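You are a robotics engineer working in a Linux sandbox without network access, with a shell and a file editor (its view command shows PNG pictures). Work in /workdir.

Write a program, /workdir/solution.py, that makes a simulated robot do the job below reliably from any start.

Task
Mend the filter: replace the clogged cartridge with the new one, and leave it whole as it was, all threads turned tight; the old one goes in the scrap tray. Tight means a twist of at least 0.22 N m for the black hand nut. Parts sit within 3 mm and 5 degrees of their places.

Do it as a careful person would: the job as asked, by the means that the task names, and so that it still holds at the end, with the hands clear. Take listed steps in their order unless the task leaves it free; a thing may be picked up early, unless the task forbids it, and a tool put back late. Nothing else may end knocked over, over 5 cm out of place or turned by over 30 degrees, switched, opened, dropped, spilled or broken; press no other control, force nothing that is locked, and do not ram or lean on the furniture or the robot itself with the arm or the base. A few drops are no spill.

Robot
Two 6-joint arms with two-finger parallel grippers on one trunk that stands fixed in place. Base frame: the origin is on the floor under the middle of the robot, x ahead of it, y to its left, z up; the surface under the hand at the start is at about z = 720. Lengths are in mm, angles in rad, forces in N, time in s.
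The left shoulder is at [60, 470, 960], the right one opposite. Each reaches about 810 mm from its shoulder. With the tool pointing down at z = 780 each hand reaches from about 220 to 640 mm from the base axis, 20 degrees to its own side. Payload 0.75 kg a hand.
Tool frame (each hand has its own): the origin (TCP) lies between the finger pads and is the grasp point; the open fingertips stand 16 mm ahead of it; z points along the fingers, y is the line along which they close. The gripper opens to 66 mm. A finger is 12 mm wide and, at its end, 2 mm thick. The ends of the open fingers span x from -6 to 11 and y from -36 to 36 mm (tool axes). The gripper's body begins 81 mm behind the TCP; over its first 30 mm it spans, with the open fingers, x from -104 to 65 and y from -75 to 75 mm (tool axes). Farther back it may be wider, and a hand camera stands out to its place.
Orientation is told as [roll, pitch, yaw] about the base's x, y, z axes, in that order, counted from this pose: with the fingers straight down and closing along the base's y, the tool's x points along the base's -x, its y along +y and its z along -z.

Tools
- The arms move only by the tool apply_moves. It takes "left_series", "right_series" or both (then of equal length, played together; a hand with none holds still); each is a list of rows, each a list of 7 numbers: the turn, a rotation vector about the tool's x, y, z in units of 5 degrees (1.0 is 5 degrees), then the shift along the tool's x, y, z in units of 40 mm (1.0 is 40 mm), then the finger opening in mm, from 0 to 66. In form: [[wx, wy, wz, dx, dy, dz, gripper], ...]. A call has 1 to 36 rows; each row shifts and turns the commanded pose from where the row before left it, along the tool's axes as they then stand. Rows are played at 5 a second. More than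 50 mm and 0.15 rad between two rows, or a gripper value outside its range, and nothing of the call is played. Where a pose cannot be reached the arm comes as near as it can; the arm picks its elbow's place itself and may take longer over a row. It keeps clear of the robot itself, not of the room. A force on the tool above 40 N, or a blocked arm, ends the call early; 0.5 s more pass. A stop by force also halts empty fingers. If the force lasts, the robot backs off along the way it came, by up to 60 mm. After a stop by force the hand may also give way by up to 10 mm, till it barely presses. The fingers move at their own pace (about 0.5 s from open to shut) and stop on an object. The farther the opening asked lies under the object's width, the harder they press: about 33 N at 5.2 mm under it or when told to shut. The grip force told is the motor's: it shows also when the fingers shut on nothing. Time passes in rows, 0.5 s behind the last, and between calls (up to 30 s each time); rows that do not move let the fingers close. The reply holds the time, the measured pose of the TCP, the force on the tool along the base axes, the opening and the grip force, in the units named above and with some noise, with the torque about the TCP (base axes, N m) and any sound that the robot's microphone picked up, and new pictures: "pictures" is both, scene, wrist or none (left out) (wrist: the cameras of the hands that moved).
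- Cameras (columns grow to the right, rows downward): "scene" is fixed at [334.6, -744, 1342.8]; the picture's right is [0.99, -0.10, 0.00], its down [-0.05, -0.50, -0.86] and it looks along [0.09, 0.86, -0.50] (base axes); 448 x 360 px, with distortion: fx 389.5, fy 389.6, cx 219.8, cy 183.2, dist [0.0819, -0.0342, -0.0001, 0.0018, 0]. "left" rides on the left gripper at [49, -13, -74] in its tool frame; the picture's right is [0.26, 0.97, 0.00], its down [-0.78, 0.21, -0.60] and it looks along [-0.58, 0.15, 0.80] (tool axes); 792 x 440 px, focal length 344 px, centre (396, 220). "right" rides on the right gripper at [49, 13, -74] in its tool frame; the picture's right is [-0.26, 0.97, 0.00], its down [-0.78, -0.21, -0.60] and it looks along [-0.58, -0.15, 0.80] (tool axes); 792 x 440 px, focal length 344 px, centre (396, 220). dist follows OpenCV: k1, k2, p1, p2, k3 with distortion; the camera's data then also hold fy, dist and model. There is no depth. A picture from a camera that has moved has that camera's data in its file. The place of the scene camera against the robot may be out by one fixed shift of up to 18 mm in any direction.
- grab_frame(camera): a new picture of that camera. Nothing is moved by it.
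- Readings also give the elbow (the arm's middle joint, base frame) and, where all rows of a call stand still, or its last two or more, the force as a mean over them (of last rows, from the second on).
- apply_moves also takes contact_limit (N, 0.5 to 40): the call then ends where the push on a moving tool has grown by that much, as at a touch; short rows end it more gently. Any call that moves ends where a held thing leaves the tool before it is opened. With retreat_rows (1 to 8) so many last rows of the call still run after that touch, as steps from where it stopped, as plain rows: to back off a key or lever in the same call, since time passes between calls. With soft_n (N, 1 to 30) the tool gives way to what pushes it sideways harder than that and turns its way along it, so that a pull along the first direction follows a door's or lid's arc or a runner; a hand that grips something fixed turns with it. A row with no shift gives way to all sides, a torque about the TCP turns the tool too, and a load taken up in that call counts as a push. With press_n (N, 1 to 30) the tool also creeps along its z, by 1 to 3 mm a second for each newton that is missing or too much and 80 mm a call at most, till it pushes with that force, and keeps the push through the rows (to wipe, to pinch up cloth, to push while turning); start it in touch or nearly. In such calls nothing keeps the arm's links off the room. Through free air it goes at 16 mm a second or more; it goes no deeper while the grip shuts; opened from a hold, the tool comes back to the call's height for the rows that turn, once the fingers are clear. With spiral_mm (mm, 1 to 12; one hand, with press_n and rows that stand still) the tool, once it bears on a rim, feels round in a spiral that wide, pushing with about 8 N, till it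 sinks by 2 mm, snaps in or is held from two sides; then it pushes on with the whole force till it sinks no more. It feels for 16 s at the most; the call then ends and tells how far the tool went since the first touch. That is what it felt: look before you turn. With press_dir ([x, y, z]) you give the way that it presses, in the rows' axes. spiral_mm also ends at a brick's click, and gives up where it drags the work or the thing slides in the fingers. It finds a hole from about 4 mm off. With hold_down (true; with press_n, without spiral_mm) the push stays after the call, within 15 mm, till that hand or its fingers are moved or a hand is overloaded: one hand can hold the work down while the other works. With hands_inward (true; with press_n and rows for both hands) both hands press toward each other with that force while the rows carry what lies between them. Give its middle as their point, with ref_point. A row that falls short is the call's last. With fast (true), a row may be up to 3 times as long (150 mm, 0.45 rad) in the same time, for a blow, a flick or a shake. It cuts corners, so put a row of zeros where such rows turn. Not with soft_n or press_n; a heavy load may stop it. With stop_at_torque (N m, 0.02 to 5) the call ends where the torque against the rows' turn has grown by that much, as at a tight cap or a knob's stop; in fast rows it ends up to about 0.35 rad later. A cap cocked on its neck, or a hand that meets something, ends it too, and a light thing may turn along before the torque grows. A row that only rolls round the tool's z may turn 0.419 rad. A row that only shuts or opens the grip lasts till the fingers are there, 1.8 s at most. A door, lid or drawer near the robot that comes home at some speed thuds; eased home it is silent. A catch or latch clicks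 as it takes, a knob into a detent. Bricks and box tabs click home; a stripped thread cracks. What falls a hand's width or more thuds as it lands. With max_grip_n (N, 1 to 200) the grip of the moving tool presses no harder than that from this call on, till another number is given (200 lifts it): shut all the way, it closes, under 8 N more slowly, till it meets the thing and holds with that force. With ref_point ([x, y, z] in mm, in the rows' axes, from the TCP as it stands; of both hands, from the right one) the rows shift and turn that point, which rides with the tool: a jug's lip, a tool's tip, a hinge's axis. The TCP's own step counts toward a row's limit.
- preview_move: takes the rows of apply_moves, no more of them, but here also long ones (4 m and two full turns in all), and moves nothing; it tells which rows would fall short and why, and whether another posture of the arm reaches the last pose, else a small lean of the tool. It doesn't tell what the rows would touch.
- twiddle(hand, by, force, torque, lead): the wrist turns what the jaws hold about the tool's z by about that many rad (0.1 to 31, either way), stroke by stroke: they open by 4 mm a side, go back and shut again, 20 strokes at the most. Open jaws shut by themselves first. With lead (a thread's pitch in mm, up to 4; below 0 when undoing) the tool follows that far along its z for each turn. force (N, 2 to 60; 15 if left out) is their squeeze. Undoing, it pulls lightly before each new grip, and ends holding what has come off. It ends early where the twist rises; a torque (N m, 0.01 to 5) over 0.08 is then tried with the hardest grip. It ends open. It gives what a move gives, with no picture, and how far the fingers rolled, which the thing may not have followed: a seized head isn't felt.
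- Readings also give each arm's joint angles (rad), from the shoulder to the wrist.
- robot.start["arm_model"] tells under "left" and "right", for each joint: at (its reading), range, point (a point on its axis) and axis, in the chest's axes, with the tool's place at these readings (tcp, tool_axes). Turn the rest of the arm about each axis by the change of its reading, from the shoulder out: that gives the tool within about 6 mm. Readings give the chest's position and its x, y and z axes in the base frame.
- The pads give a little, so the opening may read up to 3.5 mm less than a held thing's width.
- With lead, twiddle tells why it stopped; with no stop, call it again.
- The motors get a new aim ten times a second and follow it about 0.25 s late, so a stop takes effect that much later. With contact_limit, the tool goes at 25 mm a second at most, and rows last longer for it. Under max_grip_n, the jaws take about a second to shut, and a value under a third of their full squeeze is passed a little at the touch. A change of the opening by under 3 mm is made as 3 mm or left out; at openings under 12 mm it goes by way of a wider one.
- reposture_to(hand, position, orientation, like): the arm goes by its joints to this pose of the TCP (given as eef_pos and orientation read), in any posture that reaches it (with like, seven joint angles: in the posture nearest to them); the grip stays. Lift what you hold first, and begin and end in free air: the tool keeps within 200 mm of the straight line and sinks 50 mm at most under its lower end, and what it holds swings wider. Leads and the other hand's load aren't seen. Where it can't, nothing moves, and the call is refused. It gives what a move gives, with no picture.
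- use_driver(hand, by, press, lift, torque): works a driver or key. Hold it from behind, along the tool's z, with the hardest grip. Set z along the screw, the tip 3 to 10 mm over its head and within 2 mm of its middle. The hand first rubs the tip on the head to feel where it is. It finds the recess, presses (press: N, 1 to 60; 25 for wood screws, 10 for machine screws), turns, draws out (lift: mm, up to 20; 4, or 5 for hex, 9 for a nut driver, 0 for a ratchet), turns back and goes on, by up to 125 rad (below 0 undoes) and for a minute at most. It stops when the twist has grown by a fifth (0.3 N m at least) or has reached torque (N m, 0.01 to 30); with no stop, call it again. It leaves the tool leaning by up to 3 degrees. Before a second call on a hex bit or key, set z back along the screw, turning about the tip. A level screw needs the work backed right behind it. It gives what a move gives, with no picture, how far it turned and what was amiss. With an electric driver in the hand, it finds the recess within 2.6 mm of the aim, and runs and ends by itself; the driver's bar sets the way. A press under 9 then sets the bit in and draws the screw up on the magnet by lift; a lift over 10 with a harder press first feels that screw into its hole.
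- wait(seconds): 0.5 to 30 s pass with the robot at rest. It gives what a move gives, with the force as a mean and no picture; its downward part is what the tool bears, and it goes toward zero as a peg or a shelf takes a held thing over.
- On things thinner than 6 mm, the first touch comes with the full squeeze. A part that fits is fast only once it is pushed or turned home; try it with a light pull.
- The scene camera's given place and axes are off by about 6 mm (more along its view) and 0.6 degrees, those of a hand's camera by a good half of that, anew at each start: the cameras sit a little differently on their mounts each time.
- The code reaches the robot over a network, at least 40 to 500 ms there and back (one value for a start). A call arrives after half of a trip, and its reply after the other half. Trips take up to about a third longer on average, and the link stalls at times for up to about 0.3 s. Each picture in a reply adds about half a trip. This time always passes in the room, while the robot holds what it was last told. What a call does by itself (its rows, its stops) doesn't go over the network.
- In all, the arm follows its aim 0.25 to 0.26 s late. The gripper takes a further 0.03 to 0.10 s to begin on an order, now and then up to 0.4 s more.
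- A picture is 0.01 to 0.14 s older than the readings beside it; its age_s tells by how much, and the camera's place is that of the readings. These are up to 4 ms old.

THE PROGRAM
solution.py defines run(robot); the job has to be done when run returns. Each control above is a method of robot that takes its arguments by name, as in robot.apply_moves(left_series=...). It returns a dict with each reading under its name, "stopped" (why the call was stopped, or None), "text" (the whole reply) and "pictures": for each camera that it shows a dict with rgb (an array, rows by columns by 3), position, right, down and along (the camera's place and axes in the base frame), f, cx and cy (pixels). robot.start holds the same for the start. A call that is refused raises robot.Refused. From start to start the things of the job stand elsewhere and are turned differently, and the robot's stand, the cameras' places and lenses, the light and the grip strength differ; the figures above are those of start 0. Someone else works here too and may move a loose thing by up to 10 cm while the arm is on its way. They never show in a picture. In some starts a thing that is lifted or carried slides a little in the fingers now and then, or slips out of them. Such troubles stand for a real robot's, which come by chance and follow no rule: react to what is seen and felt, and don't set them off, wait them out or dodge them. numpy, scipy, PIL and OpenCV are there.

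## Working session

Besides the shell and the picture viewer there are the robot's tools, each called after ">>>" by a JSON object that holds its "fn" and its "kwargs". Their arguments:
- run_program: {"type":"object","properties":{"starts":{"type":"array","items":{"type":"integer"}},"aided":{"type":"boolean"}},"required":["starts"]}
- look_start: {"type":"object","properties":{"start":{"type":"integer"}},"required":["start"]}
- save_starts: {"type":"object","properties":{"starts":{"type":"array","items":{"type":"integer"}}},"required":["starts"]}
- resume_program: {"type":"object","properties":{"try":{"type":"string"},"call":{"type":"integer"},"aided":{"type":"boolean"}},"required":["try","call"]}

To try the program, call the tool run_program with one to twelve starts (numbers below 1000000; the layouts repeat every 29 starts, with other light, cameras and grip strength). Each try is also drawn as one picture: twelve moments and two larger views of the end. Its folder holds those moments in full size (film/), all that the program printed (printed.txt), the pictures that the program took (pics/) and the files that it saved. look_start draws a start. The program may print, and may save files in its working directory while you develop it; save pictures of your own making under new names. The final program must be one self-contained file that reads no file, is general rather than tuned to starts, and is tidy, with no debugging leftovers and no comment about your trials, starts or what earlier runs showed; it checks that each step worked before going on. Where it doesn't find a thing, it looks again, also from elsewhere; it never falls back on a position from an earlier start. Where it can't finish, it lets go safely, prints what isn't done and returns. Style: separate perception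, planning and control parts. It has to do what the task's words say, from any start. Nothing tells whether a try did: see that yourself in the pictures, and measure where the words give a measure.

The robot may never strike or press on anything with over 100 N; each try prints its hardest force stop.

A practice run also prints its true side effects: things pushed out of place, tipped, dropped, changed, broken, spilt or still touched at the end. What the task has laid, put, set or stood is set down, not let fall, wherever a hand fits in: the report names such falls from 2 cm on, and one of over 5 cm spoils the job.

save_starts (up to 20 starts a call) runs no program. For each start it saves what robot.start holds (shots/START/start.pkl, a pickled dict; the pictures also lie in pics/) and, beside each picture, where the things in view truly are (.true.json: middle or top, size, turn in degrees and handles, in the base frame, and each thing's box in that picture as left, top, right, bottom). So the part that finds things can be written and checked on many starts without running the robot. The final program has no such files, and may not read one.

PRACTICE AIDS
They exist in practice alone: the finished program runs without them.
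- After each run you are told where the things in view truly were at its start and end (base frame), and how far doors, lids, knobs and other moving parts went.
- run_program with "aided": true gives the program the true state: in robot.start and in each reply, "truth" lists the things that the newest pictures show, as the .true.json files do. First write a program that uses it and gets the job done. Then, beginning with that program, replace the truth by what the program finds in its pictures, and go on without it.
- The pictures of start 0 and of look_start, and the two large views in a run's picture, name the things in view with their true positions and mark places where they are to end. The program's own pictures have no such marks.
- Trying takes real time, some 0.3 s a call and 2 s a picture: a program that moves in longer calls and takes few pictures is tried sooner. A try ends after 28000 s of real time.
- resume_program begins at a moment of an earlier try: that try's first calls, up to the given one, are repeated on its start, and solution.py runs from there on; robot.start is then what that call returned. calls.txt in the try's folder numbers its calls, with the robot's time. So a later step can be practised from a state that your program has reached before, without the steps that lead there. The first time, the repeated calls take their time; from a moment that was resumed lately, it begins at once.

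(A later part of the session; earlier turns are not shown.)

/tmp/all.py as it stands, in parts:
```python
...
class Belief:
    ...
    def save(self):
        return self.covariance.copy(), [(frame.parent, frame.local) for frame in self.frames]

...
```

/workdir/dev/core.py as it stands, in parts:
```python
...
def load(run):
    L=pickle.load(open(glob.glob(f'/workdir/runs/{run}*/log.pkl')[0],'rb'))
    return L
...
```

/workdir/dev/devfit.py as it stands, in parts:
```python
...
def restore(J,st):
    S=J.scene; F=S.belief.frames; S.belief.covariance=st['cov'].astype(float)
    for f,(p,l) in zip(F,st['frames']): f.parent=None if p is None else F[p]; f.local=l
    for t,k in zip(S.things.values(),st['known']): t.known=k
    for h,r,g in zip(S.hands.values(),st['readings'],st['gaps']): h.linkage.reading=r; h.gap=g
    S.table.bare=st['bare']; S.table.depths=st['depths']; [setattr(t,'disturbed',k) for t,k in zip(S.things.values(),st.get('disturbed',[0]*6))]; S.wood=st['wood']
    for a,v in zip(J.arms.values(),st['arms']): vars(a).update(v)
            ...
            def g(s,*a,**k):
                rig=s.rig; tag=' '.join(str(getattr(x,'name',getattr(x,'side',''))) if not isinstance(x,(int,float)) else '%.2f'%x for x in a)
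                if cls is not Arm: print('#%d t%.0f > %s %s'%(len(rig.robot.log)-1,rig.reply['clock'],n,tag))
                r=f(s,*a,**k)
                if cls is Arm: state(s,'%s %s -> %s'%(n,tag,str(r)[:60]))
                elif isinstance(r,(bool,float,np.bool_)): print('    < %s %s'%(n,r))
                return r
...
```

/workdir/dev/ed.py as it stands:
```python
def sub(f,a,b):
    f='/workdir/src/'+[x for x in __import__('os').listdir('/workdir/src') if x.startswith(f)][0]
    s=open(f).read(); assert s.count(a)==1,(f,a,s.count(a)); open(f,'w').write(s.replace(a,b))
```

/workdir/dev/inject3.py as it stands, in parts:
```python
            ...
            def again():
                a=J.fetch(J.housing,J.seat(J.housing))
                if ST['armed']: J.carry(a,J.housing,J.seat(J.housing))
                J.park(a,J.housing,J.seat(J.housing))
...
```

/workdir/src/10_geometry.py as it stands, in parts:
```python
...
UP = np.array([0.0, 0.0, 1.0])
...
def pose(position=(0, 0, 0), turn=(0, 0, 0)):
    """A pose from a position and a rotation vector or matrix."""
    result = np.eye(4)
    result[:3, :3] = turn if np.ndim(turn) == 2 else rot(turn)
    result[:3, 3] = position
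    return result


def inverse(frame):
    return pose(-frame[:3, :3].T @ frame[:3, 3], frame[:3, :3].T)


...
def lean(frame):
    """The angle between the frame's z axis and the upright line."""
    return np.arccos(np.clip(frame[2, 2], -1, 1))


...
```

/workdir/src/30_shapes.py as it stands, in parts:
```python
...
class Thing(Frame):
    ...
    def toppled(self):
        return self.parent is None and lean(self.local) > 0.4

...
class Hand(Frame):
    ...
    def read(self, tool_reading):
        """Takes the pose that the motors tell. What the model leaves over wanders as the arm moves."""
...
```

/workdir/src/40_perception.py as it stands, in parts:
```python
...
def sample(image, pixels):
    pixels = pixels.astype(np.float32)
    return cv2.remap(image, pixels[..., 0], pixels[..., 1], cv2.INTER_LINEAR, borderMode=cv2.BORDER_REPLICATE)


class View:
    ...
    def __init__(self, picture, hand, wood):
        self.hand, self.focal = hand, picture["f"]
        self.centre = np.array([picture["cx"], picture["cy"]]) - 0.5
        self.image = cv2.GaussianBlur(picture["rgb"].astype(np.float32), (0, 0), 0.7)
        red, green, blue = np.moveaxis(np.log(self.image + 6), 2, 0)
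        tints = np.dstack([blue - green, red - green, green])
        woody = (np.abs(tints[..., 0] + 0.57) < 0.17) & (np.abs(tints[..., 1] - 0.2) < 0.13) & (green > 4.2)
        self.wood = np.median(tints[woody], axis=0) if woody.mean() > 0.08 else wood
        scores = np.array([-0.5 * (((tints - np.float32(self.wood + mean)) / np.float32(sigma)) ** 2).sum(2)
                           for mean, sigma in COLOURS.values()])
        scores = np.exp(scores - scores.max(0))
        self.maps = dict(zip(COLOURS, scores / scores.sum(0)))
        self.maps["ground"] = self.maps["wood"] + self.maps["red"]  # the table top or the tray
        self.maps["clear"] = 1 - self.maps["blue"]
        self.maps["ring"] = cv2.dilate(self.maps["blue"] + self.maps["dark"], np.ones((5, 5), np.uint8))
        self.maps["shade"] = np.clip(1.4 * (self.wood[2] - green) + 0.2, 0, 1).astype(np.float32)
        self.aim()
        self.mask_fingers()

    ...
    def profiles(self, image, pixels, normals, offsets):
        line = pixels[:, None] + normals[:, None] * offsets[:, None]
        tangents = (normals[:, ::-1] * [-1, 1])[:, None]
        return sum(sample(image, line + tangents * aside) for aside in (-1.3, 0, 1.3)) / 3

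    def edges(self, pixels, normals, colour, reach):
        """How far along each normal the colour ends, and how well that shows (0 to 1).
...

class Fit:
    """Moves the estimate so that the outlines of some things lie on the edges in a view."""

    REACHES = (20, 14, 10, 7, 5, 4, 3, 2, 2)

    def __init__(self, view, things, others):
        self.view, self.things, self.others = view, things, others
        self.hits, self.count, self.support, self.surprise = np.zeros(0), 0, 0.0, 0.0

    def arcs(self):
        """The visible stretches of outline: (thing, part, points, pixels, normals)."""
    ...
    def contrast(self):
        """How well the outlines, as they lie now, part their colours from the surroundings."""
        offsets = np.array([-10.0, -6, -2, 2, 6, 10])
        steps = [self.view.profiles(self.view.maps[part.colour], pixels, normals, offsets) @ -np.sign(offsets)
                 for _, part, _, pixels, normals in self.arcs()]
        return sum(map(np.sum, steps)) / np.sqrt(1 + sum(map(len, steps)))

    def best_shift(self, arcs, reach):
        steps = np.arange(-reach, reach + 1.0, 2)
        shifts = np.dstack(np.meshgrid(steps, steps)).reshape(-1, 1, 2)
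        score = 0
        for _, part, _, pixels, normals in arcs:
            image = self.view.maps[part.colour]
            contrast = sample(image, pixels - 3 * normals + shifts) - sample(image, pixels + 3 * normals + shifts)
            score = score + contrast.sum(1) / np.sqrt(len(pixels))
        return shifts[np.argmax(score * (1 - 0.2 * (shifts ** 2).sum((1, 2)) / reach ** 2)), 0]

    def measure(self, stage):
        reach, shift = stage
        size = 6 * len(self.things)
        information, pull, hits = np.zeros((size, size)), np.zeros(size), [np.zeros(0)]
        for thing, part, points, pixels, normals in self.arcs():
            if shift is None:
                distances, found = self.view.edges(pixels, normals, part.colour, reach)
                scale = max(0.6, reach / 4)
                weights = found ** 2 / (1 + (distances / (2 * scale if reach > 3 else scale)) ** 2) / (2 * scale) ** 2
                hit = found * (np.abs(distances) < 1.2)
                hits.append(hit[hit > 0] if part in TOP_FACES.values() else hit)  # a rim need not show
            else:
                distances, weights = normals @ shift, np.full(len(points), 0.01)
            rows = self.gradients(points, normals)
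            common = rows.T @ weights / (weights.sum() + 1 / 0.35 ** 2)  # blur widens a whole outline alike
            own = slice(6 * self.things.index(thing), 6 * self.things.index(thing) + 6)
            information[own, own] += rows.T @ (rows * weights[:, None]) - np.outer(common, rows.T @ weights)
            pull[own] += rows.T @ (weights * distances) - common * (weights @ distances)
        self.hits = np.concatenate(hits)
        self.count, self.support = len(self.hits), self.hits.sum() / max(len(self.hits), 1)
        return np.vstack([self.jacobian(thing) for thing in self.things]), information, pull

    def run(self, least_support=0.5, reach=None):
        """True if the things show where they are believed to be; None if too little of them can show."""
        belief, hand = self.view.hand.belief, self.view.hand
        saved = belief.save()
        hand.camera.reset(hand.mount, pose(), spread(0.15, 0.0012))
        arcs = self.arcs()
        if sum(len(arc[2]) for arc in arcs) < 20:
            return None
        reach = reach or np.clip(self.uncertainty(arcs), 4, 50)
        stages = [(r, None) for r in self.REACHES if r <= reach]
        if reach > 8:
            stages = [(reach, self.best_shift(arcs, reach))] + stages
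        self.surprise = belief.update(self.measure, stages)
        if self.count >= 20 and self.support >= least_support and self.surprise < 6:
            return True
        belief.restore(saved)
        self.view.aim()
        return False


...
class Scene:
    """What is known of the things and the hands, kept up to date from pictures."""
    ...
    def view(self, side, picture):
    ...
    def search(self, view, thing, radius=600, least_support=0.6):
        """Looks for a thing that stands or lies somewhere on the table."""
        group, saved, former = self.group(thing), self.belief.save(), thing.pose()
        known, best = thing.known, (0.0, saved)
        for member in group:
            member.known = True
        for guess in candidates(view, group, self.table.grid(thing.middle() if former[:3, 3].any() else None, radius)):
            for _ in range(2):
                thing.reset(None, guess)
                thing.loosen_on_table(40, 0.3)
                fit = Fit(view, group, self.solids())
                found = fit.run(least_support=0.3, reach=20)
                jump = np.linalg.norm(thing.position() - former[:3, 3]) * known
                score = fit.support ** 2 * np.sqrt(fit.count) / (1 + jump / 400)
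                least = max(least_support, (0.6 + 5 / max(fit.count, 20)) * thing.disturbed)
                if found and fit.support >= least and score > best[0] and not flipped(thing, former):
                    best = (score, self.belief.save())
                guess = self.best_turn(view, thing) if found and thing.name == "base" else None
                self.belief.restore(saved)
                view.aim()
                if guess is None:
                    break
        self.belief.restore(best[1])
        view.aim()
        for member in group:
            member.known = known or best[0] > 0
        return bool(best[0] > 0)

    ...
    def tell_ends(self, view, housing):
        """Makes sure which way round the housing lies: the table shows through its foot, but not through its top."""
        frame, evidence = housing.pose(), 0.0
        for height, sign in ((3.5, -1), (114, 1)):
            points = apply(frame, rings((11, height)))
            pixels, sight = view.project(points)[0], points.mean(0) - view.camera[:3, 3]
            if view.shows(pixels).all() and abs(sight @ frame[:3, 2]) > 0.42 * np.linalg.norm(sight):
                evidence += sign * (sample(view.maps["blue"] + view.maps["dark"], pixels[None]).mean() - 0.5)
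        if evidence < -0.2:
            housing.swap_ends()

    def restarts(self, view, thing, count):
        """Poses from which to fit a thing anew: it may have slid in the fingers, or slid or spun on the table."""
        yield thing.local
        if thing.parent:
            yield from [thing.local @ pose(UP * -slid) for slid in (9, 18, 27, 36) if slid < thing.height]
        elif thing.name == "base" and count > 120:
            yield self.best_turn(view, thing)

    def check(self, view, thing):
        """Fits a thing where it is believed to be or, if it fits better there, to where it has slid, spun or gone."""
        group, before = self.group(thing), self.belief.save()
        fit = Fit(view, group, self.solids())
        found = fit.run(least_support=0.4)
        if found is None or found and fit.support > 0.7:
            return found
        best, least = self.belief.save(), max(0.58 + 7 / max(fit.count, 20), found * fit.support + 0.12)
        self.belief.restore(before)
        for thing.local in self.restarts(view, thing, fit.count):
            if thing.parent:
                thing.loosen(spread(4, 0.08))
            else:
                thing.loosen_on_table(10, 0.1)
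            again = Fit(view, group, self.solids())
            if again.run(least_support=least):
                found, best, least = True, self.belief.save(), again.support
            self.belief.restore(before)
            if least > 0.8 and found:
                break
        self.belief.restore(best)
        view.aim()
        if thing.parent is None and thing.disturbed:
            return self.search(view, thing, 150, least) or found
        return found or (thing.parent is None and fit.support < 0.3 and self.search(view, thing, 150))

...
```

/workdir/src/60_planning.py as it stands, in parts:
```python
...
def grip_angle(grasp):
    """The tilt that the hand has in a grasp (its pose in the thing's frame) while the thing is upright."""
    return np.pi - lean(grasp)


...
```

```bash
cd /workdir; cat dev/y9.py; echo ----; cat dev/y10.py; echo ----; cat dev/core.py; echo ----; cat dev/devlog.py; echo ----; cat dev/devfit.py; ls runs | tail -12
```

```text
exec(open('/workdir/dev/core.py').read()); exec(open('/workdir/dev/devfit.py').read().split('def snapshot')[0])
# replay looks from the state before them: y9.py RUN [seek=name] looks...
L=load(sys.argv[1]); seek=[a[5:] for a in sys.argv[2:] if a.startswith('seek=')]; ims=[]
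def before(L,i):
    j=i-1
    while not [n for n in L[j][2].get('notes',[]) if 'state' in n]: j-=1
    S,_=at(L,j)
    for h in HANDS: S.hands[h].read(reading(L[i-1][2] if 'left_eef_pos' in L[i-1][2] else L[i-2][2],h)); S.hands[h].gap=float((L[i-1][2] if 'left_eef_pos' in L[i-1][2] else L[i-2][2])[h+'_finger_gap'])
    (c,p),=L[i][2]['pictures'].items(); return S,S.view(c,rgb(p))
for i in [int(a) for a in sys.argv[2:] if a.isdigit()]:
    S,v=before(L,i); FITS.clear(); t0=time.time(); S.observe(v)
    for n in seek:
        t=[t for k,t in S.things.items() if k.startswith(n)][0]
        if t.known: S.forget(t)
        print("found",S.search(v,t),t.middle(),"lean %.0f head %.0f"%(np.degrees(lean(t.pose())),np.degrees(bearing((0,0),t.pose()[:3,2]))))
    print(i,len(FITS)," | ".join(sorted(FITS[3:],key=lambda f:-float(f.split()[-2]))[:8]),*['[%s %s %.1f]'%(t.name[:3],t.position()+t.pose()[:3,2]*t.height/2,np.degrees(lean(t.pose()))) for t in S.things.values() if isinstance(t.parent,Hand)],'%.1fs'%(time.time()-t0))
    ims.append(draw(S,v,label=str(i)))
sheet(ims,sc=.7)
----
# overlays of logged states: y10.py RUN:look ...
exec(open('/workdir/dev/core.py').read())
ims=[];LL={}
for a in sys.argv[1:]:
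    r,i=a.split(':'); L=LL.setdefault(r,None) or load(r); LL[r]=L; S,v=at(L,int(i)); ims.append(draw(S,v,label=a[-9:]))
sheet(ims,sc=.7)
----
import glob,pickle,sys,json,time
for _f in sorted(glob.glob('/workdir/src/*.py')): exec(compile(open(_f).read(),_f,'exec'))
np.set_printoptions(precision=1, suppress=True, linewidth=200)
def load(run):
    L=pickle.load(open(glob.glob(f'/workdir/runs/{run}*/log.pkl')[0],'rb'))
    return L
def rgb(p): return dict(p,rgb=cv2.imdecode(p['png'],1)[...,::-1].copy()) if 'png' in p else p
def reading(d,h): return pose(d[h+'_eef_pos'],Rotation.from_euler('xyz',d[h+'_orientation']).as_matrix()@FINGERS_DOWN)
def draw(S,view,things=None,s=1,gain=1.2,label=''):
    im=cv2.resize(np.clip(view.image[...,::-1]*gain,0,255).astype(np.uint8),None,fx=s,fy=s,interpolation=cv2.INTER_CUBIC)
    m=cv2.resize(view.clear.astype(np.uint8),None,fx=s,fy=s)==0; im[m]=im[m]*0.7+np.array([40,0,40])
    things=things or [t for t in S.things.values() if t.known]+[view.hand]
    for t,c,P,px,n in Fit(view,things,S.solids()).arcs():
        d,ok=view.edges(px,n,c.colour,2); ok=ok*(np.abs(d)<1.2)
        for p,o in zip(px,ok): cv2.circle(im,tuple(np.int32(((p+.5)*s-.5)*16)),14,(0,255,0) if o>.9 else (255,200,0) if o else (0,0,255),-1,16,4)
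    im=im[::-1,::-1].copy(); cv2.putText(im,label,(3,14),0,.5,(0,255,255),1); return im
def sheet(ims,cols=2,f='/workdir/dev/m.png',sc=1):
    ims=[cv2.resize(i,None,fx=sc,fy=sc,interpolation=cv2.INTER_AREA) for i in ims]
    H=max(i.shape[0] for i in ims);W=max(i.shape[1] for i in ims)
    ims=[np.pad(i,((0,H-i.shape[0]),(0,W-i.shape[1]),(0,0))) for i in ims]
    while len(ims)%cols: ims.append(ims[0]*0)
    cv2.imwrite(f,np.vstack([np.hstack(ims[i:i+cols]) for i in range(0,len(ims),cols)]))
def yaw(T): return np.degrees(np.arctan2(T[1,0],T[0,0]))
def at(L,i):
    """Scene and view at log entry i (a look)."""
    d=L[i][2]; st=[n['state'] for n in L[i][2].get('notes',[]) if 'state' in n]
    j=i
    while not st: j-=1; st=[n['state'] for n in L[j][2].get('notes',[]) if 'state' in n]
    st=st[-1]; S=Scene(); F=S.belief.frames; S.belief.covariance=st['cov'].astype(float)
    for f,(p,l) in zip(F,st['frames']): f.parent=None if p is None else F[p]; f.local=l
    for t,k in zip(S.things.values(),st['known']): t.known=k
    for t,k in zip(S.things.values(),st.get('disturbed',())): t.disturbed=k
    if 'depths' in st: S.table.bare=st['bare'].copy(); S.table.depths=st['depths'].copy()
    else: k=(S.table.bare.shape[0]-st['bare'].shape[0])//2; S.table.bare[k:k+st['bare'].shape[0],:st['bare'].shape[1]]=st['bare']
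    for h,r,g in zip(S.hands.values(),st['readings'],st['gaps']): h.linkage.reading=r; h.gap=g
    (c,p),=d['pictures'].items()
    if j!=i: return S,S.view(c,rgb(p))
    return S,View(rgb(p),S.hands[c],S.wood[c])
def zoom(S,v,X,half,size=400,over=True,gain=1.6):
    c,z=v.project(np.array(X,float)); w=int(half*v.focal/z); s=size/2/w
    M=np.array([[s,0,size/2-c[0]*s],[0,s,size/2-c[1]*s]]); im=cv2.warpAffine(np.clip(v.image[...,::-1]*gain,0,255).astype(np.uint8),M,(size,size),flags=cv2.INTER_CUBIC)
    if over:
        for t,col,P,px,n in Fit(v,[t for t in S.things.values() if t.known],S.solids()).arcs():
            d,ok=v.edges(px,n,col.colour,2); ok=ok*(np.abs(d)<1.2)
            for p,o in zip(px,ok): cv2.circle(im,tuple(np.int32((M@np.r_[p,1])*16)),18,(0,255,0) if o>.9 else (255,200,0) if o else (0,0,255),-1,16,4)
    return im[::-1,::-1].copy()
def table_at(L,upto):
    T=Table()
    for i,(nm,kw,d) in enumerate(L[:upto]):
        st=[n['state'] for n in d.get('notes',[]) if 'state' in n]
        if st and any(st[-1]['known']): T.note(at(L,i)[1])
    return T
----


# ---- development wrapper (not part of the final program) ----
import pickle, time, traceback
class Logged:
    def __init__(s, robot):
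        s.r = robot; s.start = robot.start; s.Refused = robot.Refused; s.log = []; s.rec('start', {}, robot.start)
    def rec(s, name, kw, r):
        d = {k: v for k, v in r.items() if k != 'pictures'}
        d['pictures'] = {c: {**{k: v for k, v in p.items() if k != 'rgb'}, 'png': cv2.imencode('.png', p['rgb'][..., ::-1])[1]} for c, p in (r.get('pictures') or {}).items()}
        s.log.append((name, kw, d))
    def note(s, **kw): s.log[-1][2].setdefault('notes', []).append(kw)
    def __getattr__(s, name):
        def f(**kw):
            r = getattr(s.r, name)(**kw); s.rec(name, kw, r); return r
        return f
    def save(s): pickle.dump(s.log, open('log.pkl', 'wb'))
np.set_printoptions(precision=1, suppress=True, linewidth=200)
----
np.set_printoptions(precision=1, suppress=True, linewidth=200)
_run0=Fit.run; FITS=[]
def _run(s,*a,**k):
    r=_run0(s,*a,**k)
    if r is not None and not (r and isinstance(s.things[0],Hand)): FITS.append('%s%s %d %.2f %.1f'%(s.things[0].name[:4].strip(),'' if r else ' NO',s.count,s.support,s.surprise))
    return r
Fit.run=_run
def snapshot(J):
    S=J.scene
    return dict(cov=S.belief.covariance.copy(),frames=[(S.belief.frames.index(f.parent) if f.parent else None,f.local) for f in S.belief.frames],known=[t.known for t in S.things.values()],
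        readings=[h.linkage.reading for h in S.hands.values()],gaps=[h.gap for h in S.hands.values()],bare=S.table.bare.copy(),depths=S.table.depths.copy(),disturbed=[t.disturbed for t in S.things.values()],wood=dict(S.wood),
        arms=[{k:np.copy(v) if isinstance(v,np.ndarray) else v for k,v in vars(a).items() if k not in('rig','hand')} for a in J.arms.values()])
def restore(J,st):
    S=J.scene; F=S.belief.frames; S.belief.covariance=st['cov'].astype(float)
    for f,(p,l) in zip(F,st['frames']): f.parent=None if p is None else F[p]; f.local=l
    for t,k in zip(S.things.values(),st['known']): t.known=k
    for h,r,g in zip(S.hands.values(),st['readings'],st['gaps']): h.linkage.reading=r; h.gap=g
    S.table.bare=st['bare']; S.table.depths=st['depths']; [setattr(t,'disturbed',k) for t,k in zip(S.things.values(),st.get('disturbed',[0]*6))]; S.wood=st['wood']
    for a,v in zip(J.arms.values(),st['arms']): vars(a).update(v)
_look0=Looking.look
def _look(s,arm,*a,**k):
    FITS.clear(); r=_look0(s,arm,*a,**k); rb=s.rig.robot
    print('#%d'%(len(rb.log)-1),arm.side[0],' | '.join(FITS[:9]),*['  [%s %s lean %.1f]'%(t.name[:4],t.position()-s.base.position(),np.degrees(lean(t.pose()))) for t in s.scene.things.values() if isinstance(t.parent,Hand)])
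    if VERBOSE: truth(s.rig,VERBOSE)
    rb.note(state=snapshot(s))
    return r
Looking.look=_look
VERBOSE=[]
def traced(cls,*names):
    for n in names:
        def wrap(f,n=n):
            def g(s,*a,**k):
                rig=s.rig; tag=' '.join(str(getattr(x,'name',getattr(x,'side',''))) if not isinstance(x,(int,float)) else '%.2f'%x for x in a)
                if cls is not Arm: print('#%d t%.0f > %s %s'%(len(rig.robot.log)-1,rig.reply['clock'],n,tag))
                r=f(s,*a,**k)
                if cls is Arm: state(s,'%s %s -> %s'%(n,tag,str(r)[:60]))
                elif isinstance(r,(bool,float,np.bool_)): print('    < %s %s'%(n,r))
                return r
            return g
        if hasattr(cls,n): setattr(cls,n,wrap(getattr(cls,n)))
def show(S,names):
    for n in names:
        t=S.things[n]; print('   ',n,t.position(),'yaw %.1f'%np.degrees(np.arctan2(t.pose()[1,0],t.pose()[0,0])))
def truth(rig,names):
    d=rig.robot.log[-1][2]; ts=d.get('truth',[]); b=[t for t in ts if 'base' in t['name']]; o=np.zeros(3)
    if b: y=np.radians(b[0]['yaw']); o=np.array(b[0]['centre'])-rot(UP*y)@[43.3,9,77]
    print('      T',*['%s %s y%s t%s |'%(t['name'][:9],np.array(t['centre'])-(o if 'base' not in t['name'] else 0),t['yaw'],t.get('tilt')) for t in ts if 'centre' in t and any(n in t['name'] for n in names)])
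def state(arm,tag=''):
    print('#%d'%(len(arm.rig.robot.log)-1),tag,arm.hand.position(),'Fz',arm.value('ft_force')[2],'Tz',arm.value('wrist_torque')[2],'gap',arm.hand.gap,'q5 %.3f'%arm.hand.linkage.reading[5],(arm.rig.reply['stopped'] or '')[:120])
041_start3009
041_start3010
042_start3010
043_start3004
044_start3011
044_start3012
044_start3013
044_start3014
044_start3015
044_start3016
044_start3017
044_start3018
```

```bash
cd /workdir; export OMP_NUM_THREADS=1; python3 dev/tr2.py 044_start3011 165 182 housing | cut -c1-220; python3 dev/y9.py 044_start3011 172 175 178 | cut -c1-400
```

```text
165 l n2 g0 pos [311 193 1010.] tilt 0.18 F [2 -2 -1.] gap 0.0 
166 reposture_to
167 l n2 g66 pos [310 193 1010.] tilt 0.18 F [-4 4 -4.] gap 65.9 
168 reposture_to
169 r n2 g66 pos [266 -326 1058.] tilt 0.17 F [-0 -1 -2.] gap 65.9 
170 l n11 g66 pos [150 296 1084.] tilt 0.11 F [1 1 -1.] gap 65.9 
171 look l T [283 157 750.] y-41 t90 est [277.4 158.5 747.8] l91 h49
172 l n11 g66 pos [157 136 965.] tilt 0.09 F [0 -3 -1.] gap 65.9 
173 look l T [283 157 750.] y-41 t90 est [277.7 159.6 748 ] l88 h-131
174 l n22 g66 pos [277 264 966.] tilt 0.11 F [0 1 -1.] gap 65.9 
175 look l T [283 157 750.] y-41 t90 est [276.3 156.7 745 ] l91 h-129
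176 reposture_to
177 l n13 g66 pos [204 70 842.] tilt 0.53 F [-1 12 2.] gap 65.9 
178 look l T [283 157 750.] y-41 t90 est [276.3 156.6 745.1] l91 h-129
179 reposture_to
180 l n2 g66 pos [203 69 842.] tilt 0.53 F [-1 4 -2.] gap 65.9 
181 l n8 g66 pos [178 39 900.] tilt 0.53 F [-0 3 -2.] gap 65.9 Traceback (most recent call last):
  File "/workdir/dev/y9.py", line 11, in <module>
    S,v=before(L,i); FITS.clear(); t0=time.time(); S.observe(v)
        ~~~~~~^^^^^
  File "/workdir/dev/y9.py", line 9, in before
    (c,p),=L[i][2]['pictures'].items(); return S,S.view(c,rgb(p))
    ^^^^^^
ValueError: not enough values to unpack (expected 1, got 0)
```

View /workdir/dev/m.png

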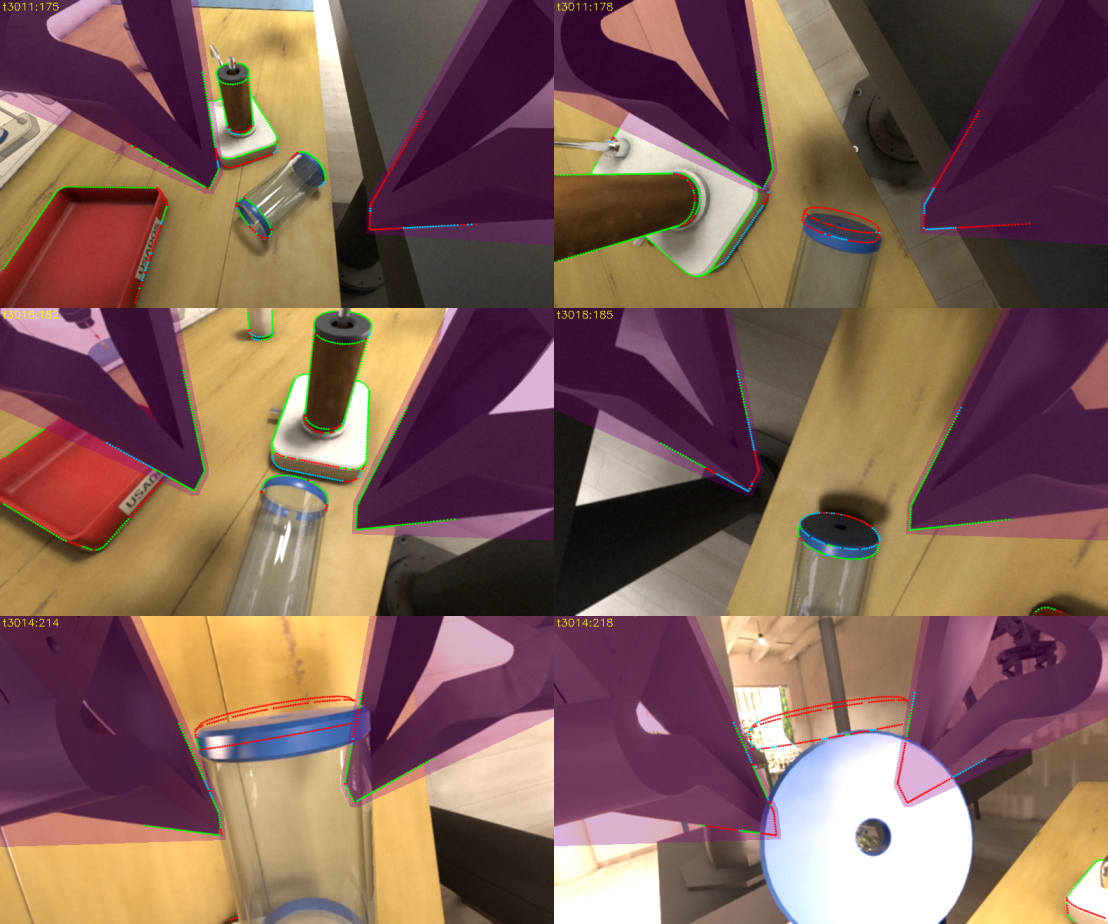

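```bash
cd /workdir; export OMP_NUM_THREADS=1; python3 dev/tr2.py 044_start3014 196 226 housing | cut -c1-220; cat dev/tr2.py
```

```text
196 look r T [437 -273 750.] y178 t90 est [433.3 -410.9 779 ] l0 h-99
197 r n14 g66 pos [280 -146 1078.] tilt 0.05 F [-4 -5 -6.] gap 65.8 
198 look r T [437 -273 750.] y178 t90 est [440 -276.8 746.1] l93 h-90
199 r n15 g66 pos [380 -378 960.] tilt 0.04 F [5 1 -2.] gap 65.8 
200 look r T [437 -273 750.] y178 t90 est [438.1 -274.6 749.6] l90 h-92
201 reposture_to
202 r n21 g66 pos [337 -213 965.] tilt 0.06 F [0 -0 -2.] gap 65.8 
203 look r T [437 -273 750.] y178 t90 est [439.4 -277.1 746.9] l92 h-90
204 reposture_to
205 r n17 g66 pos [435 -388 832.] tilt 0.73 F [-5 1 1.] gap 65.8 
206 look r T [437 -273 750.] y178 t90 est [437.9 -276.5 748.6] l91 h-91
207 r n6 g66 pos [431 -343 788.] tilt 0.74 F [3 0 -2.] gap 65.8 
208 look r T [437 -273 750.] y178 t90 est [438.1 -276.6 748.7] l90 h-91
209 r n4 g66 pos [433 -342 787.] tilt 0.73 F [-2 -0 0.] gap 65.8 
210 r n6 g66 pos [432 -328 770.] tilt 0.73 F [-6 -0 1.] gap 65.8 
211 r n6 g66 pos [433 -308 749.] tilt 0.73 F [-2 -1 -1.] gap 65.8 
212 r n2 g0 pos [433 -308 749.] tilt 0.73 F [3 -0 0.] gap 58.5 
213 r n6 g0 pos [432 -309 790.] tilt 0.73 F [4 1 -8.] gap 58.5 
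214 look r T [435 -275 788.] y-164 t81 est [437.4 -278.6 789.8] l90 h-91 grasp [-0 -0 92.] z [7 0 -7.]
215 reposture_to
216 r n36 g0 pos [397 -502 982.] tilt 0.79 F [-11 3 -2.] gap 57.7 
217 r n7 g0 pos [394 -518 978.] tilt 0.82 F [-2 -0 -2.] gap 57.7 
218 look r T [371 -506 956.] y80 t78 est [393.2 -522 945.6] l0 h-41 grasp [-0 -0 92.] z [7 0 -7.]
219 r n9 g0 pos [441 -527 858.] tilt 0.82 F [8 -2 -2.] gap 57.7 
220 look r T [418 -515 835.] y81 t78 est [440.3 -530.9 823.7] l0 h-119 grasp [-0 -0 92.] z [7 0 -7.]
221 r n7 g0 pos [440 -528 821.] tilt 0.82 F [-7 3 -1.] gap 57.7 
222 r n4 g0 pos [440 -528 816.] tilt 0.82 F [-4 1 -2.] gap 57.7 
223 r n4 g0 pos [441 -528 813.] tilt 0.82 F [6 -2 -1.] gap 57.7 
224 r n4 g0 pos [440 -527 810.] tilt 0.82 F [-6 1 -1.] gap 57.7 
225 r n4 g0 pos [440 -527 806.] tilt 0.82 F [-6 2 -1.] gap 57.7 
# compact trace with the truth of one thing: tr2.py RUN FROM TO word
exec(open('/workdir/dev/core.py').read())
L=load(sys.argv[1]); a,b=(int(x) for x in sys.argv[2:4]); word=sys.argv[4]
for i,(nm,kw,d) in list(enumerate(L))[a:b]:
    s=nm
    if nm=='apply_moves':
        h=[k for k in kw if k.endswith('_series')][0][:-7]; R=np.array(kw[h+'_series']); T=reading(d,h)
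        s='%s n%d g%d pos %s tilt %.2f F %s gap %.1f %s'%(h[0],len(R),R[-1,6],np.array(d[h+'_eef_pos']).round(),np.pi-lean(T),np.array(d[h+'_ft_force']).round(),d[h+'_finger_gap'],(d['stopped'] or '')[:30])
        if 'sound' in d['text']: s+=' '+[l for l in d['text'].split('\n') if 'sound' in l][0][:60]
    elif nm=='grab_frame':
        s='look '+kw['camera'][0]
        for t in d.get('truth',[]):
            if word in t['name'] and 'centre' in t: s+=' T %s y%d t%s'%(np.array(t['centre']),t['yaw'],t['tilt'])
        if d.get('notes'):
            S,v=at(L,i); t=[t for t in S.things.values() if word.replace('clogged','old') in t.name][0]; s+=' est %s l%.0f h%.0f'%(t.middle(),np.degrees(lean(t.pose())),np.degrees(bearing((0,0),t.pose()[:3,2])))
            if isinstance(t.parent,Hand): g=inverse(t.local); s+=' grasp %s z %s'%(g[:3,3],(10*g[:3,2]).round())
    print(i,s.replace('. ',' ').replace('  ',' ').replace('  ',' ').replace('[ ','['))
```

```bash
cd /workdir; export OMP_NUM_THREADS=1; grep -n "Trouble\|DROP\|found" runs/044_start3018/trace.txt | cut -c1-150 | head -30; python3 dev/tr2.py 044_start3018 168 200 housing | cut -c1-200
```

```text
54:The DROP [410, 157, 914] #165
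55:Trouble: the housing has slipped out of the fingers
60:The found [363, 353, 749] t90 true [391, 248, 750] t90
70:Trouble: the housing is not seen
75:The found [387, 247, 749] t89 true [391, 248, 750] t90
79:Trouble: the housing is not seen
84:The found [387, 247, 749] t89 true [391, 248, 750] t90
88:Trouble: the housing is not seen
93:The found [387, 247, 750] t89 true [391, 248, 750] t90
97:Trouble: the housing is not seen
102:The found [386, 247, 749] t89 true [391, 248, 750] t90
106:Trouble: the housing is not seen
111:The found [386, 247, 749] t89 true [391, 248, 750] t90
119:Trouble: the housing is not seen
121:Trouble: the left hand has no free way
123:Trouble: the left hand has no free way
168 l n2 g66 pos [413 152 1007.] tilt 0.19 F [4 -4 2.] gap 66.1 
169 reposture_to
170 r n2 g66 pos [268 -314 1062.] tilt 0.22 F [-0 0 -1.] gap 66.1 
171 l n11 g66 pos [254 240 1083.] tilt 0.11 F [-0 1 2.] gap 66.1 
172 look l T [391 248 750.] y13 t90 est [388.9 246.5 746.9] l92 h-76
173 l n12 g66 pos [286 192 962.] tilt 0.09 F [2 -1 -2.] gap 66.1 
174 look l T [391 248 750.] y13 t90 est [388.5 247.7 747.5] l92 h-76
175 l n22 g66 pos [347 353 965.] tilt 0.07 F [3 -1 2.] gap 66.1 
176 look l T [391 248 750.] y13 t90 est [362.8 352.6 748.9] l91 h-77
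177 reposture_to
178 l n10 g66 pos [390 248 848.] tilt 0.58 F [-6 6 0.] gap 66.1 
179 look l T [391 248 750.] y13 t90 est [386.5 247.1 749.3] l90 h-77
180 reposture_to
181 l n9 g66 pos [391 242 868.] tilt 0.05 F [8 -6 -1.] gap 66.1 
182 look l T [391 248 750.] y13 t90 est [386.5 247 749.3] l90 h103
183 reposture_to
184 l n33 g66 pos [358 361 830.] tilt 0.71 F [-0 -2 -4.] gap 66.1 
185 look l T [391 248 750.] y13 t90 est [386.5 247 749.3] l90 h103
186 reposture_to
187 l n2 g66 pos [358 361 830.] tilt 0.71 F [2 1 -2.] gap 66.1 
188 l n8 g66 pos [349 407 882.] tilt 0.70 F [-5 -3 -1.] gap 66.1 
189 reposture_to
190 r n2 g66 pos [268 -314 1062.] tilt 0.22 F [0 -1 0.] gap 66.1 
191 l n35 g66 pos [224 309 1079.] tilt 0.09 F [1 1 -1.] gap 66.1 
192 look l T [391 248 750.] y13 t90 est [387.9 246.6 748 ] l92 h-76
193 l n11 g66 pos [284 194 961.] tilt 0.09 F [-2 1 -3.] gap 66.1 
194 look l T [391 248 750.] y13 t90 est [387.7 247.8 748.3] l92 h-76
195 l n22 g66 pos [346 354 966.] tilt 0.07 F [4 -2 2.] gap 66.1 
196 look l T [391 248 750.] y13 t90 est [387 247 749.4] l89 h103
197 reposture_to
198 l n35 g66 pos [359 360 831.] tilt 0.71 F [0 -1 -5.] gap 66.1 
199 look l T [391 248 750.] y13 t90 est [387 247 749.4] l89 h103
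```

```bash
cd /workdir; export OMP_NUM_THREADS=1; cat dev/q7.sh; cat dev/q7.py | cut -c1-260; cat dev/ed.py; python3 dev/y9.py 044_start3018 176 179 182 185 199 | cut -c1-330;  python3 dev/y9.py 044_start3011 173 175 178 | cut -c1-330
```

```text
cd /workdir; export OMP_NUM_THREADS=1
python3 dev/q7.py 0 2 "${2:-}" > /tmp/q7_$1_a.txt & python3 dev/q7.py 1 2 "${2:-}" > /tmp/q7_$1_b.txt; wait; cat /tmp/q7_$1_?.txt > /tmp/q7_$1.txt; cut -d' ' -f1-3 /tmp/q7_$1.txt | sort -k2,3 -k1,1 | uniq -c
# search test: q7.py PART NPARTS [name filter]
exec(open('/workdir/dev/y9.py').read().split("L=load(")[0]); 
exec('def before'+open('/workdir/dev/y9.py').read().split('def before')[1].split('for i in [int')[0])
import collections
cases=pickle.load(open('/workdir/dev/cases.pkl','rb')); rng=np.random.default_rng(0); pick=[]
for key,n in ((('housing',False),50),(('housing',True),45),(('nut',False),15),(('nut',True),25),(('new cartridge',False),15),(('new cartridge',True),25),(('old cartridge',True),12)):
    c=[x for x in cases if (x[2],x[4]>30)==key]; pick+=[(c[k],rng.normal(0,50,2)) for k in rng.choice(len(c),n,False)]
pick+=[(c,np.array([50.,47])) for c in cases if c[0]=='041_start3009' and c[2]=='housing' and 270<c[1]<300]
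IMS=[]
if "VIEW" in __import__("os").environ: pick=[p for p in pick if "%s:%d"%(p[0][0],p[0][1]) in __import__("os").environ["VIEW"].split()]
pick=sorted([p for p in pick if len(sys.argv)<4 or sys.argv[3] in p[0][2]],key=lambda p:p[0][:2])[int(sys.argv[1])::int(sys.argv[2])]; cur=None
for (run,i,name,c,tilt,T),off in pick:
    if run!=cur: L=load(run); cur=run
    S,v=before(L,i); t=S.things[name]
    j=i
    while not [n for n in L[j][2].get('notes',[]) if 'state' in n]: j-=1
    st=[n['state'] for n in L[j][2]['notes'] if 'state' in n][-1]
    t.reset(None,pose(np.r_[np.array(c[:2])+off,TABLE])); S.forget(t); S.observe(v)
    px=v.project(np.array(c))[0]; vis=bool(v.shows(px)); t0=time.time(); ok=S.search(v,t); e=np.linalg.norm(t.middle()-c)
    if "VIEW" in __import__("os").environ: IMS.append(zoom(S,v,t.middle() if ok else c,120,300,True,1.4)); sheet(IMS,cols=4); print(sorted(FITS,key=lambda f:-float(f.split()[-2]))[:4]); FITS.clear()
    print('hit' if ok and e<20 else 'FALSE' if ok else 'miss' if vis else 'hidden',name[:3],'top' if tilt>30 else 'up',run,i,'lean %.0f/%d'%(np.degrees(lean(t.pose())),tilt) if ok else '',t.middle().round() if ok and e>=20 else '',c,'%.0fs'%(time.time()-t0),fl
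def sub(f,a,b):
    f='/workdir/src/'+[x for x in __import__('os').listdir('/workdir/src') if x.startswith(f)][0]
    s=open(f).read(); assert s.count(a)==1,(f,a,s.count(a)); open(f,'w').write(s.replace(a,b))
176 56 nut 32 1.00 0.6 | hous 28 0.93 0.2 | hous 28 0.93 1.0 | hous 50 0.93 1.2 | hous 50 0.93 1.3 | hous 51 0.93 0.4 | hous 28 0.93 1.9 | hous 29 0.92 0.8 5.8s
179 41 hous 122 0.91 1.8 | hous 123 0.90 0.6 | hous 120 0.90 1.4 | hous 121 0.89 1.2 | hous 119 0.89 1.0 | hous 123 0.88 1.1 | nut 35 0.87 1.0 | tray 63 0.86 0.9 4.9s
182 4 tray 95 0.73 1.3 0.3s
185 42 hous 84 0.67 0.6 | hous 84 0.66 0.7 | hous NO 75 0.28 1.8 | hous NO 82 0.27 1.5 | hous NO 82 0.26 1.5 | hous NO 88 0.20 0.6 | hous NO 46 0.19 0.3 | hous NO 86 0.18 0.9 4.0s
199 41 hous 83 0.70 1.0 | hous 83 0.69 1.1 | hous 89 0.37 2.2 | hous NO 81 0.26 0.8 | hous NO 80 0.26 1.4 | hous NO 81 0.25 1.7 | hous NO 81 0.24 1.3 | hous NO 103 0.18 1.0 3.3s
173 5 tray 82 0.63 0.3 | tray NO 82 0.63 0.2 0.4s
175 3  0.3s
178 40 hous 122 0.64 1.0 | hous 117 0.62 1.6 | hous 116 0.61 0.5 | hous 111 0.60 0.8 | hous 120 0.51 1.4 | hous 76 0.47 1.4 | hous 76 0.45 1.2 | hous 76 0.40 1.2 4.8s
```

```bash
cd /workdir; export OMP_NUM_THREADS=1; cp -r src bak/src_1230a; bash dev/q7.sh base housing; python3 - <<'E'
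exec(open('/workdir/dev/ed.py').read())
sub('40','''        self.maps["ring"] = cv2.dilate(self.maps["blue"] + self.maps["dark"], np.ones((5, 5), np.uint8))
''','''        self.maps["dusky"] = self.maps["blue"] + self.maps["dark"]
        self.maps["ring"] = cv2.dilate(self.maps["dusky"], np.ones((5, 5), np.uint8))
''')
sub('40','''class Fit:
''','''def colour_of(thing, part):
    """The blue top of a toppled housing may be turned away from the light."""
    return "dusky" if part.colour == "blue" and thing.toppled() else part.colour


class Fit:
''')
sub('40','''        steps = [self.view.profiles(self.view.maps[part.colour], pixels, normals, offsets) @ -np.sign(offsets)
                 for _, part, _, pixels, normals in self.arcs()]''','''        steps = [self.view.profiles(self.view.maps[part.colour], pixels, normals, offsets) @ -np.sign(offsets)
                 for _, part, _, pixels, normals in self.arcs()]''')
sub('40','''        for _, part, _, pixels, normals in arcs:
            image = self.view.maps[part.colour]''','''        for thing, part, _, pixels, normals in arcs:
            image = self.view.maps[colour_of(thing, part)]''')
sub('40','''self.view.edges(pixels, normals, part.colour, reach)''','''self.view.edges(pixels, normals, colour_of(thing, part), reach)''')
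sub('40','''sample(view.maps["blue"] + view.maps["dark"], pixels[None])''','''sample(view.maps["dusky"], pixels[None])''')
E
sed -i 's/FITS\[3:\]/FITS/' dev/y9.py;  python3 dev/y9.py 044_start3018 176 179 182 185 199 | cut -c1-230;  python3 dev/y9.py 044_start3011 173 175 178 | cut -c1-230
```

```text
      5 hidden hou top
     31 hit hou top
      9 miss hou top
      3 FALSE hou up
     37 hidden hou up
     15 hit hou up
      4 miss hou up
176 5 nut 32 1.00 0.6 | tray 73 0.88 0.3 | new 71 0.86 0.5 | base 232 0.85 0.7 | hous 83 0.73 2.3 0.3s
179 42 hous 120 0.94 1.2 | hous 120 0.92 0.6 | hous 121 0.91 1.7 | hous 120 0.91 1.0 | hous 120 0.90 1.1 | hous 120 0.89 1.4 | hous 119 0.88 1.1 | tray 63 0.86 1.0 3.4s
182 4 hous 69 0.95 0.8 | base 396 0.84 1.2 | new 45 0.84 0.2 | tray 95 0.73 1.3 0.2s
185 1 hous 121 0.90 0.7 0.1s
199 1 hous 118 0.91 0.5 0.1s
173 5 hous 90 0.98 2.0 | new 29 0.85 0.3 | base 206 0.79 0.9 | tray NO 82 0.63 0.1 | tray 82 0.62 0.3 0.3s
175 3 hous 88 0.81 1.7 | base 186 0.78 0.9 | tray 135 0.74 1.2 0.2s
178 40 hous 78 1.00 1.0 | hous 78 1.00 1.7 | hous 78 1.00 1.1 | hous 78 1.00 1.8 | hous 79 1.00 1.7 | hous 78 1.00 1.1 | hous 78 1.00 1.5 | hous 83 0.95 1.1 2.7s
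```

```bash
cd /workdir; bash dev/q7.sh dusky housing; grep FALSE /tmp/q7_base.txt | cut -c1-150; echo; grep FALSE /tmp/q7_dusky.txt | cut -c1-150
```

```text
      5 hidden hou top
     34 hit hou top
      6 miss hou top
      4 FALSE hou up
     37 hidden hou up
     14 hit hou up
      4 miss hou up
FALSE hou up 041_start3003 317 lean 88/0 [401. 208. 749.] [352.0, 221.0, 779.0] 4s
FALSE hou up 041_start3003 310 lean 88/0 [401. 208. 750.] [352.0, 221.0, 779.0] 6s
FALSE hou up 041_start3008 179 lean 89/0 [510. 529. 751.] [420.0, 435.0, 779.0] 3s

FALSE hou up 041_start3003 255 lean 90/0 [ 386. -272.  750.] [352.0, 221.0, 779.0] 3s
FALSE hou up 041_start3003 317 lean 89/0 [401. 209. 750.] [352.0, 221.0, 779.0] 4s
FALSE hou up 041_start3003 310 lean 89/0 [401. 208. 750.] [352.0, 221.0, 779.0] 5s
FALSE hou up 041_start3004 190 lean 95/0 [ 558. -265.  745.] [518.0, -271.0, 779.0] 3s
```

```bash
cd /workdir; export OMP_NUM_THREADS=1; python3 - <<'E'
exec(open('/workdir/dev/ed.py').read())
sub('40','''        """Poses from which to fit a thing anew: it may have slid in the fingers, or slid or spun on the table."""
        yield thing.local
        if thing.parent:
            yield from [thing.local @ pose(UP * -slid) for slid in (9, 18, 27, 36) if slid < thing.height]
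''','''        """Poses from which to fit a thing anew: it may have slid or swung in the fingers, or moved on the table."""
        held = thing.local
        yield held
        if thing.parent:
            yield from [held @ pose(UP * -slid) for slid in (9, 18, 27, 36) if slid < thing.height]
            for swung in np.arange(1, 10) * 0.18 if thing.disturbed else ():
                yield from [pose(turn=(0, side * swung, 0)) @ held for side in (1, -1)]
''')
E
python3 dev/y9.py 044_start3014 214 218 220  | cut -c1-330; cp dev/m.png dev/m1.png; python3 dev/y9.py 044_start3011 178 | cut -c1-50; python3 -c "
import cv2,numpy as np
a=cv2.imread('dev/m1.png');b=cv2.imread('dev/m.png'); h=b.shape[0];w=b.shape[1]//2; a[h:2*h,w:]=b[:,:w]; cv2.imwrite('dev/m.png',a)"
```

```text
214 51 hous 117 0.63 4.1 | hous 107 0.50 2.1 | hous 60 0.48 0.7 | hous 64 0.44 0.3 | hous 52 0.43 0.4 | hous 44 0.39 0.6 | hous 65 0.37 1.0 | hous 123 0.36 2.7 4.4s
218 24 base 34 0.85 2.0 | hous 121 0.80 5.9 | hous 106 0.79 4.0 | hous 88 0.76 3.7 | hous NO 117 0.74 4.5 | hous 77 0.64 4.2 | hous NO 100 0.52 4.5 | hous NO 64 0.51 1.7 [hou [ 430.2 -536.9  938.2] 51.7] 3.0s
220 12 base 89 0.94 1.1 | hous 105 0.81 3.9 | hous 85 0.74 4.2 | hous NO 103 0.40 3.5 | hous NO 104 0.34 2.8 | hous NO 130 0.25 2.7 | hous NO 139 0.21 3.5 | hous NO 127 0.18 2.4 [hou [ 458.5 -533.9  811.4] 36.8] 1.4s
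178 40 hous 78 1.00 1.0 | hous 78 1.00 1.7 | hous 
```

View /workdir/dev/m.png

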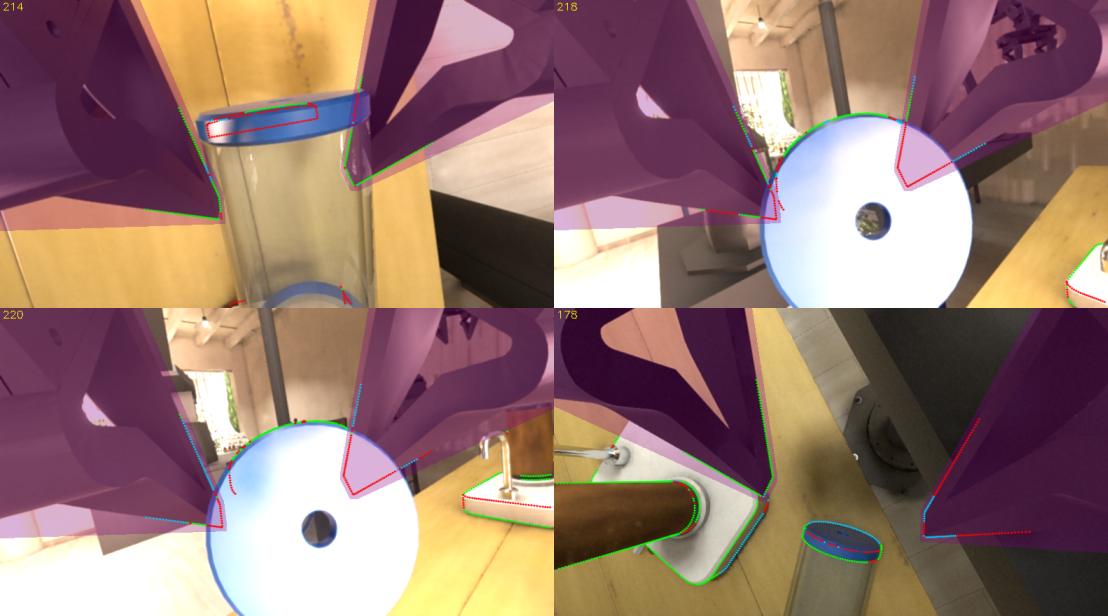

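```bash
cd /workdir; export OMP_NUM_THREADS=1; cat > dev/q20.py <<'E'
# held things that were picked up lying: true tilt against the believed one
exec(open('/workdir/dev/core.py').read())
for d in sorted(glob.glob('/workdir/runs/04[1-9]*/log.pkl')):
    L=pickle.load(open(d,'rb')); out=[]; was=None
    for i,(nm,kw,r) in enumerate(L):
        st=[n['state'] for n in r.get('notes',[]) if 'state' in n]
        if not st or 'disturbed' not in st[-1]: continue
        st=st[-1]; S=Scene(); F=S.belief.frames
        for f,(p,l) in zip(F,st['frames']): f.parent=None if p is None else F[p]; f.local=l
        for h,q in zip(S.hands.values(),st['readings']): h.linkage.reading=q
        held=[t for t in S.things.values() if isinstance(t.parent,Hand) and t.name!='nut']
        if not held: was=None; continue
        t=held[0]; l=np.degrees(lean(t.pose())); w={'old cartridge':'clogged','new cartridge':'new'}.get(t.name,t.name)
        tr=[x.get('tilt') for x in r.get('truth') or [] if w in x['name'] and 'centre' in x]
        if was is None:
            was=l>40
            if was: g=inverse(t.local); out.append('\n   %d %s h%.0f ga%.0f gap%.1f:'%(i,t.name[:3],g[2,3],np.degrees(grip_angle(g)),r.get(t.parent.name+'_finger_gap',L[i-1][2].get(t.parent.name+'_finger_gap',0))))
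        if was and tr and len(out[-1])<130: out[-1]+=' %.0f/%s'%(l,tr[0])
    if out: print(d.split('/')[-2],*out)
E
python3 dev/q20.py
```

```text
043_start3004 
   29 hou h58 ga91 gap57.2: 92/90 90/88 90/88 
   98 hou h91 ga73 gap57.8: 91/90 0/1 0/1
044_start3012 
   190 hou h92 ga63 gap57.8: 89/90 
   215 hou h93 ga65 gap58.1: 90/90 0/1 0/0 
   265 hou h58 ga101 gap56.6: 93/90 89/88 90/89 
   287 hou h94 ga64 gap58.3: 89/90 0/1 0/1
044_start3014 
   186 hou h93 ga48 gap58.8: 91/90 
   214 hou h92 ga47 gap58.5: 90/81 0/78 0/78 0/78 0/78 0/78 0/78 0/75 0/74 0/74 0/74 0/74 0/74 0/74 0/74 
   339 hou h92 ga56 gap58.0: 90/90
044_start3015 
   214 hou h20 ga110 gap58.0: 93/91 
   239 hou h58 ga100 gap58.3: 92/90 90/88 90/89 
   262 hou h94 ga55 gap58.0: 90/90 0/0 1/1
044_start3016 
   254 hou h20 ga86 gap57.8: 78/75 
   279 hou h92 ga73 gap57.8: 90/90 0/0 0/0
```

```bash
cd /workdir; export OMP_NUM_THREADS=1; python3 - <<'E'
exec(open('/workdir/dev/ed.py').read())
sub('40','''        self.belief.restore(before)
        for thing.local in self.restarts(view, thing, fit.count):''','''        merit = 0.0
        self.belief.restore(before)
        for thing.local in self.restarts(view, thing, fit.count):''')
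sub('40','''            if again.run(least_support=least):
                found, best, least = True, self.belief.save(), again.support
            self.belief.restore(before)
            if least > 0.8 and found:
                break
''','''            if again.run(least_support=least) and again.merit() > merit:
                found, best, merit, support = True, self.belief.save(), again.merit(), again.support
            self.belief.restore(before)
            if merit and support > 0.8 and not thing.disturbed:
                break
''')
sub('40','''            return self.search(view, thing, 150, least) or found''','''            return self.search(view, thing, 150, support if merit else least) or found''')
sub('40','''                score = fit.support ** 2 * np.sqrt(fit.count) / (1 + jump / 400)''','''                score = fit.merit() / (1 + jump / 400)''')
sub('40','''    def run(self, least_support=0.5, reach=None):''','''    def merit(self):
        return self.support ** 2 * np.sqrt(self.count)

    def run(self, least_support=0.5, reach=None):''')
E
python3 dev/y9.py 044_start3014 218 220  | cut -c1-330
```

```text
218 24 base 34 0.85 2.0 | hous 121 0.80 5.9 | hous 106 0.79 4.0 | hous 88 0.76 3.7 | hous 117 0.74 4.5 | hous 77 0.64 4.2 | hous NO 100 0.52 4.5 | hous NO 64 0.51 1.7 [hou [ 430.2 -536.9  938.2] 51.7] 3.5s
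220 24 base 89 0.94 1.1 | hous NO 114 0.84 6.3 | hous 105 0.81 3.9 | hous 111 0.77 4.8 | hous 85 0.74 4.2 | hous NO 111 0.61 5.8 | hous NO 224 0.55 5.1 | hous NO 61 0.52 1.6 [hou [ 458.5 -533.9  811.4] 36.8] 3.3s
```

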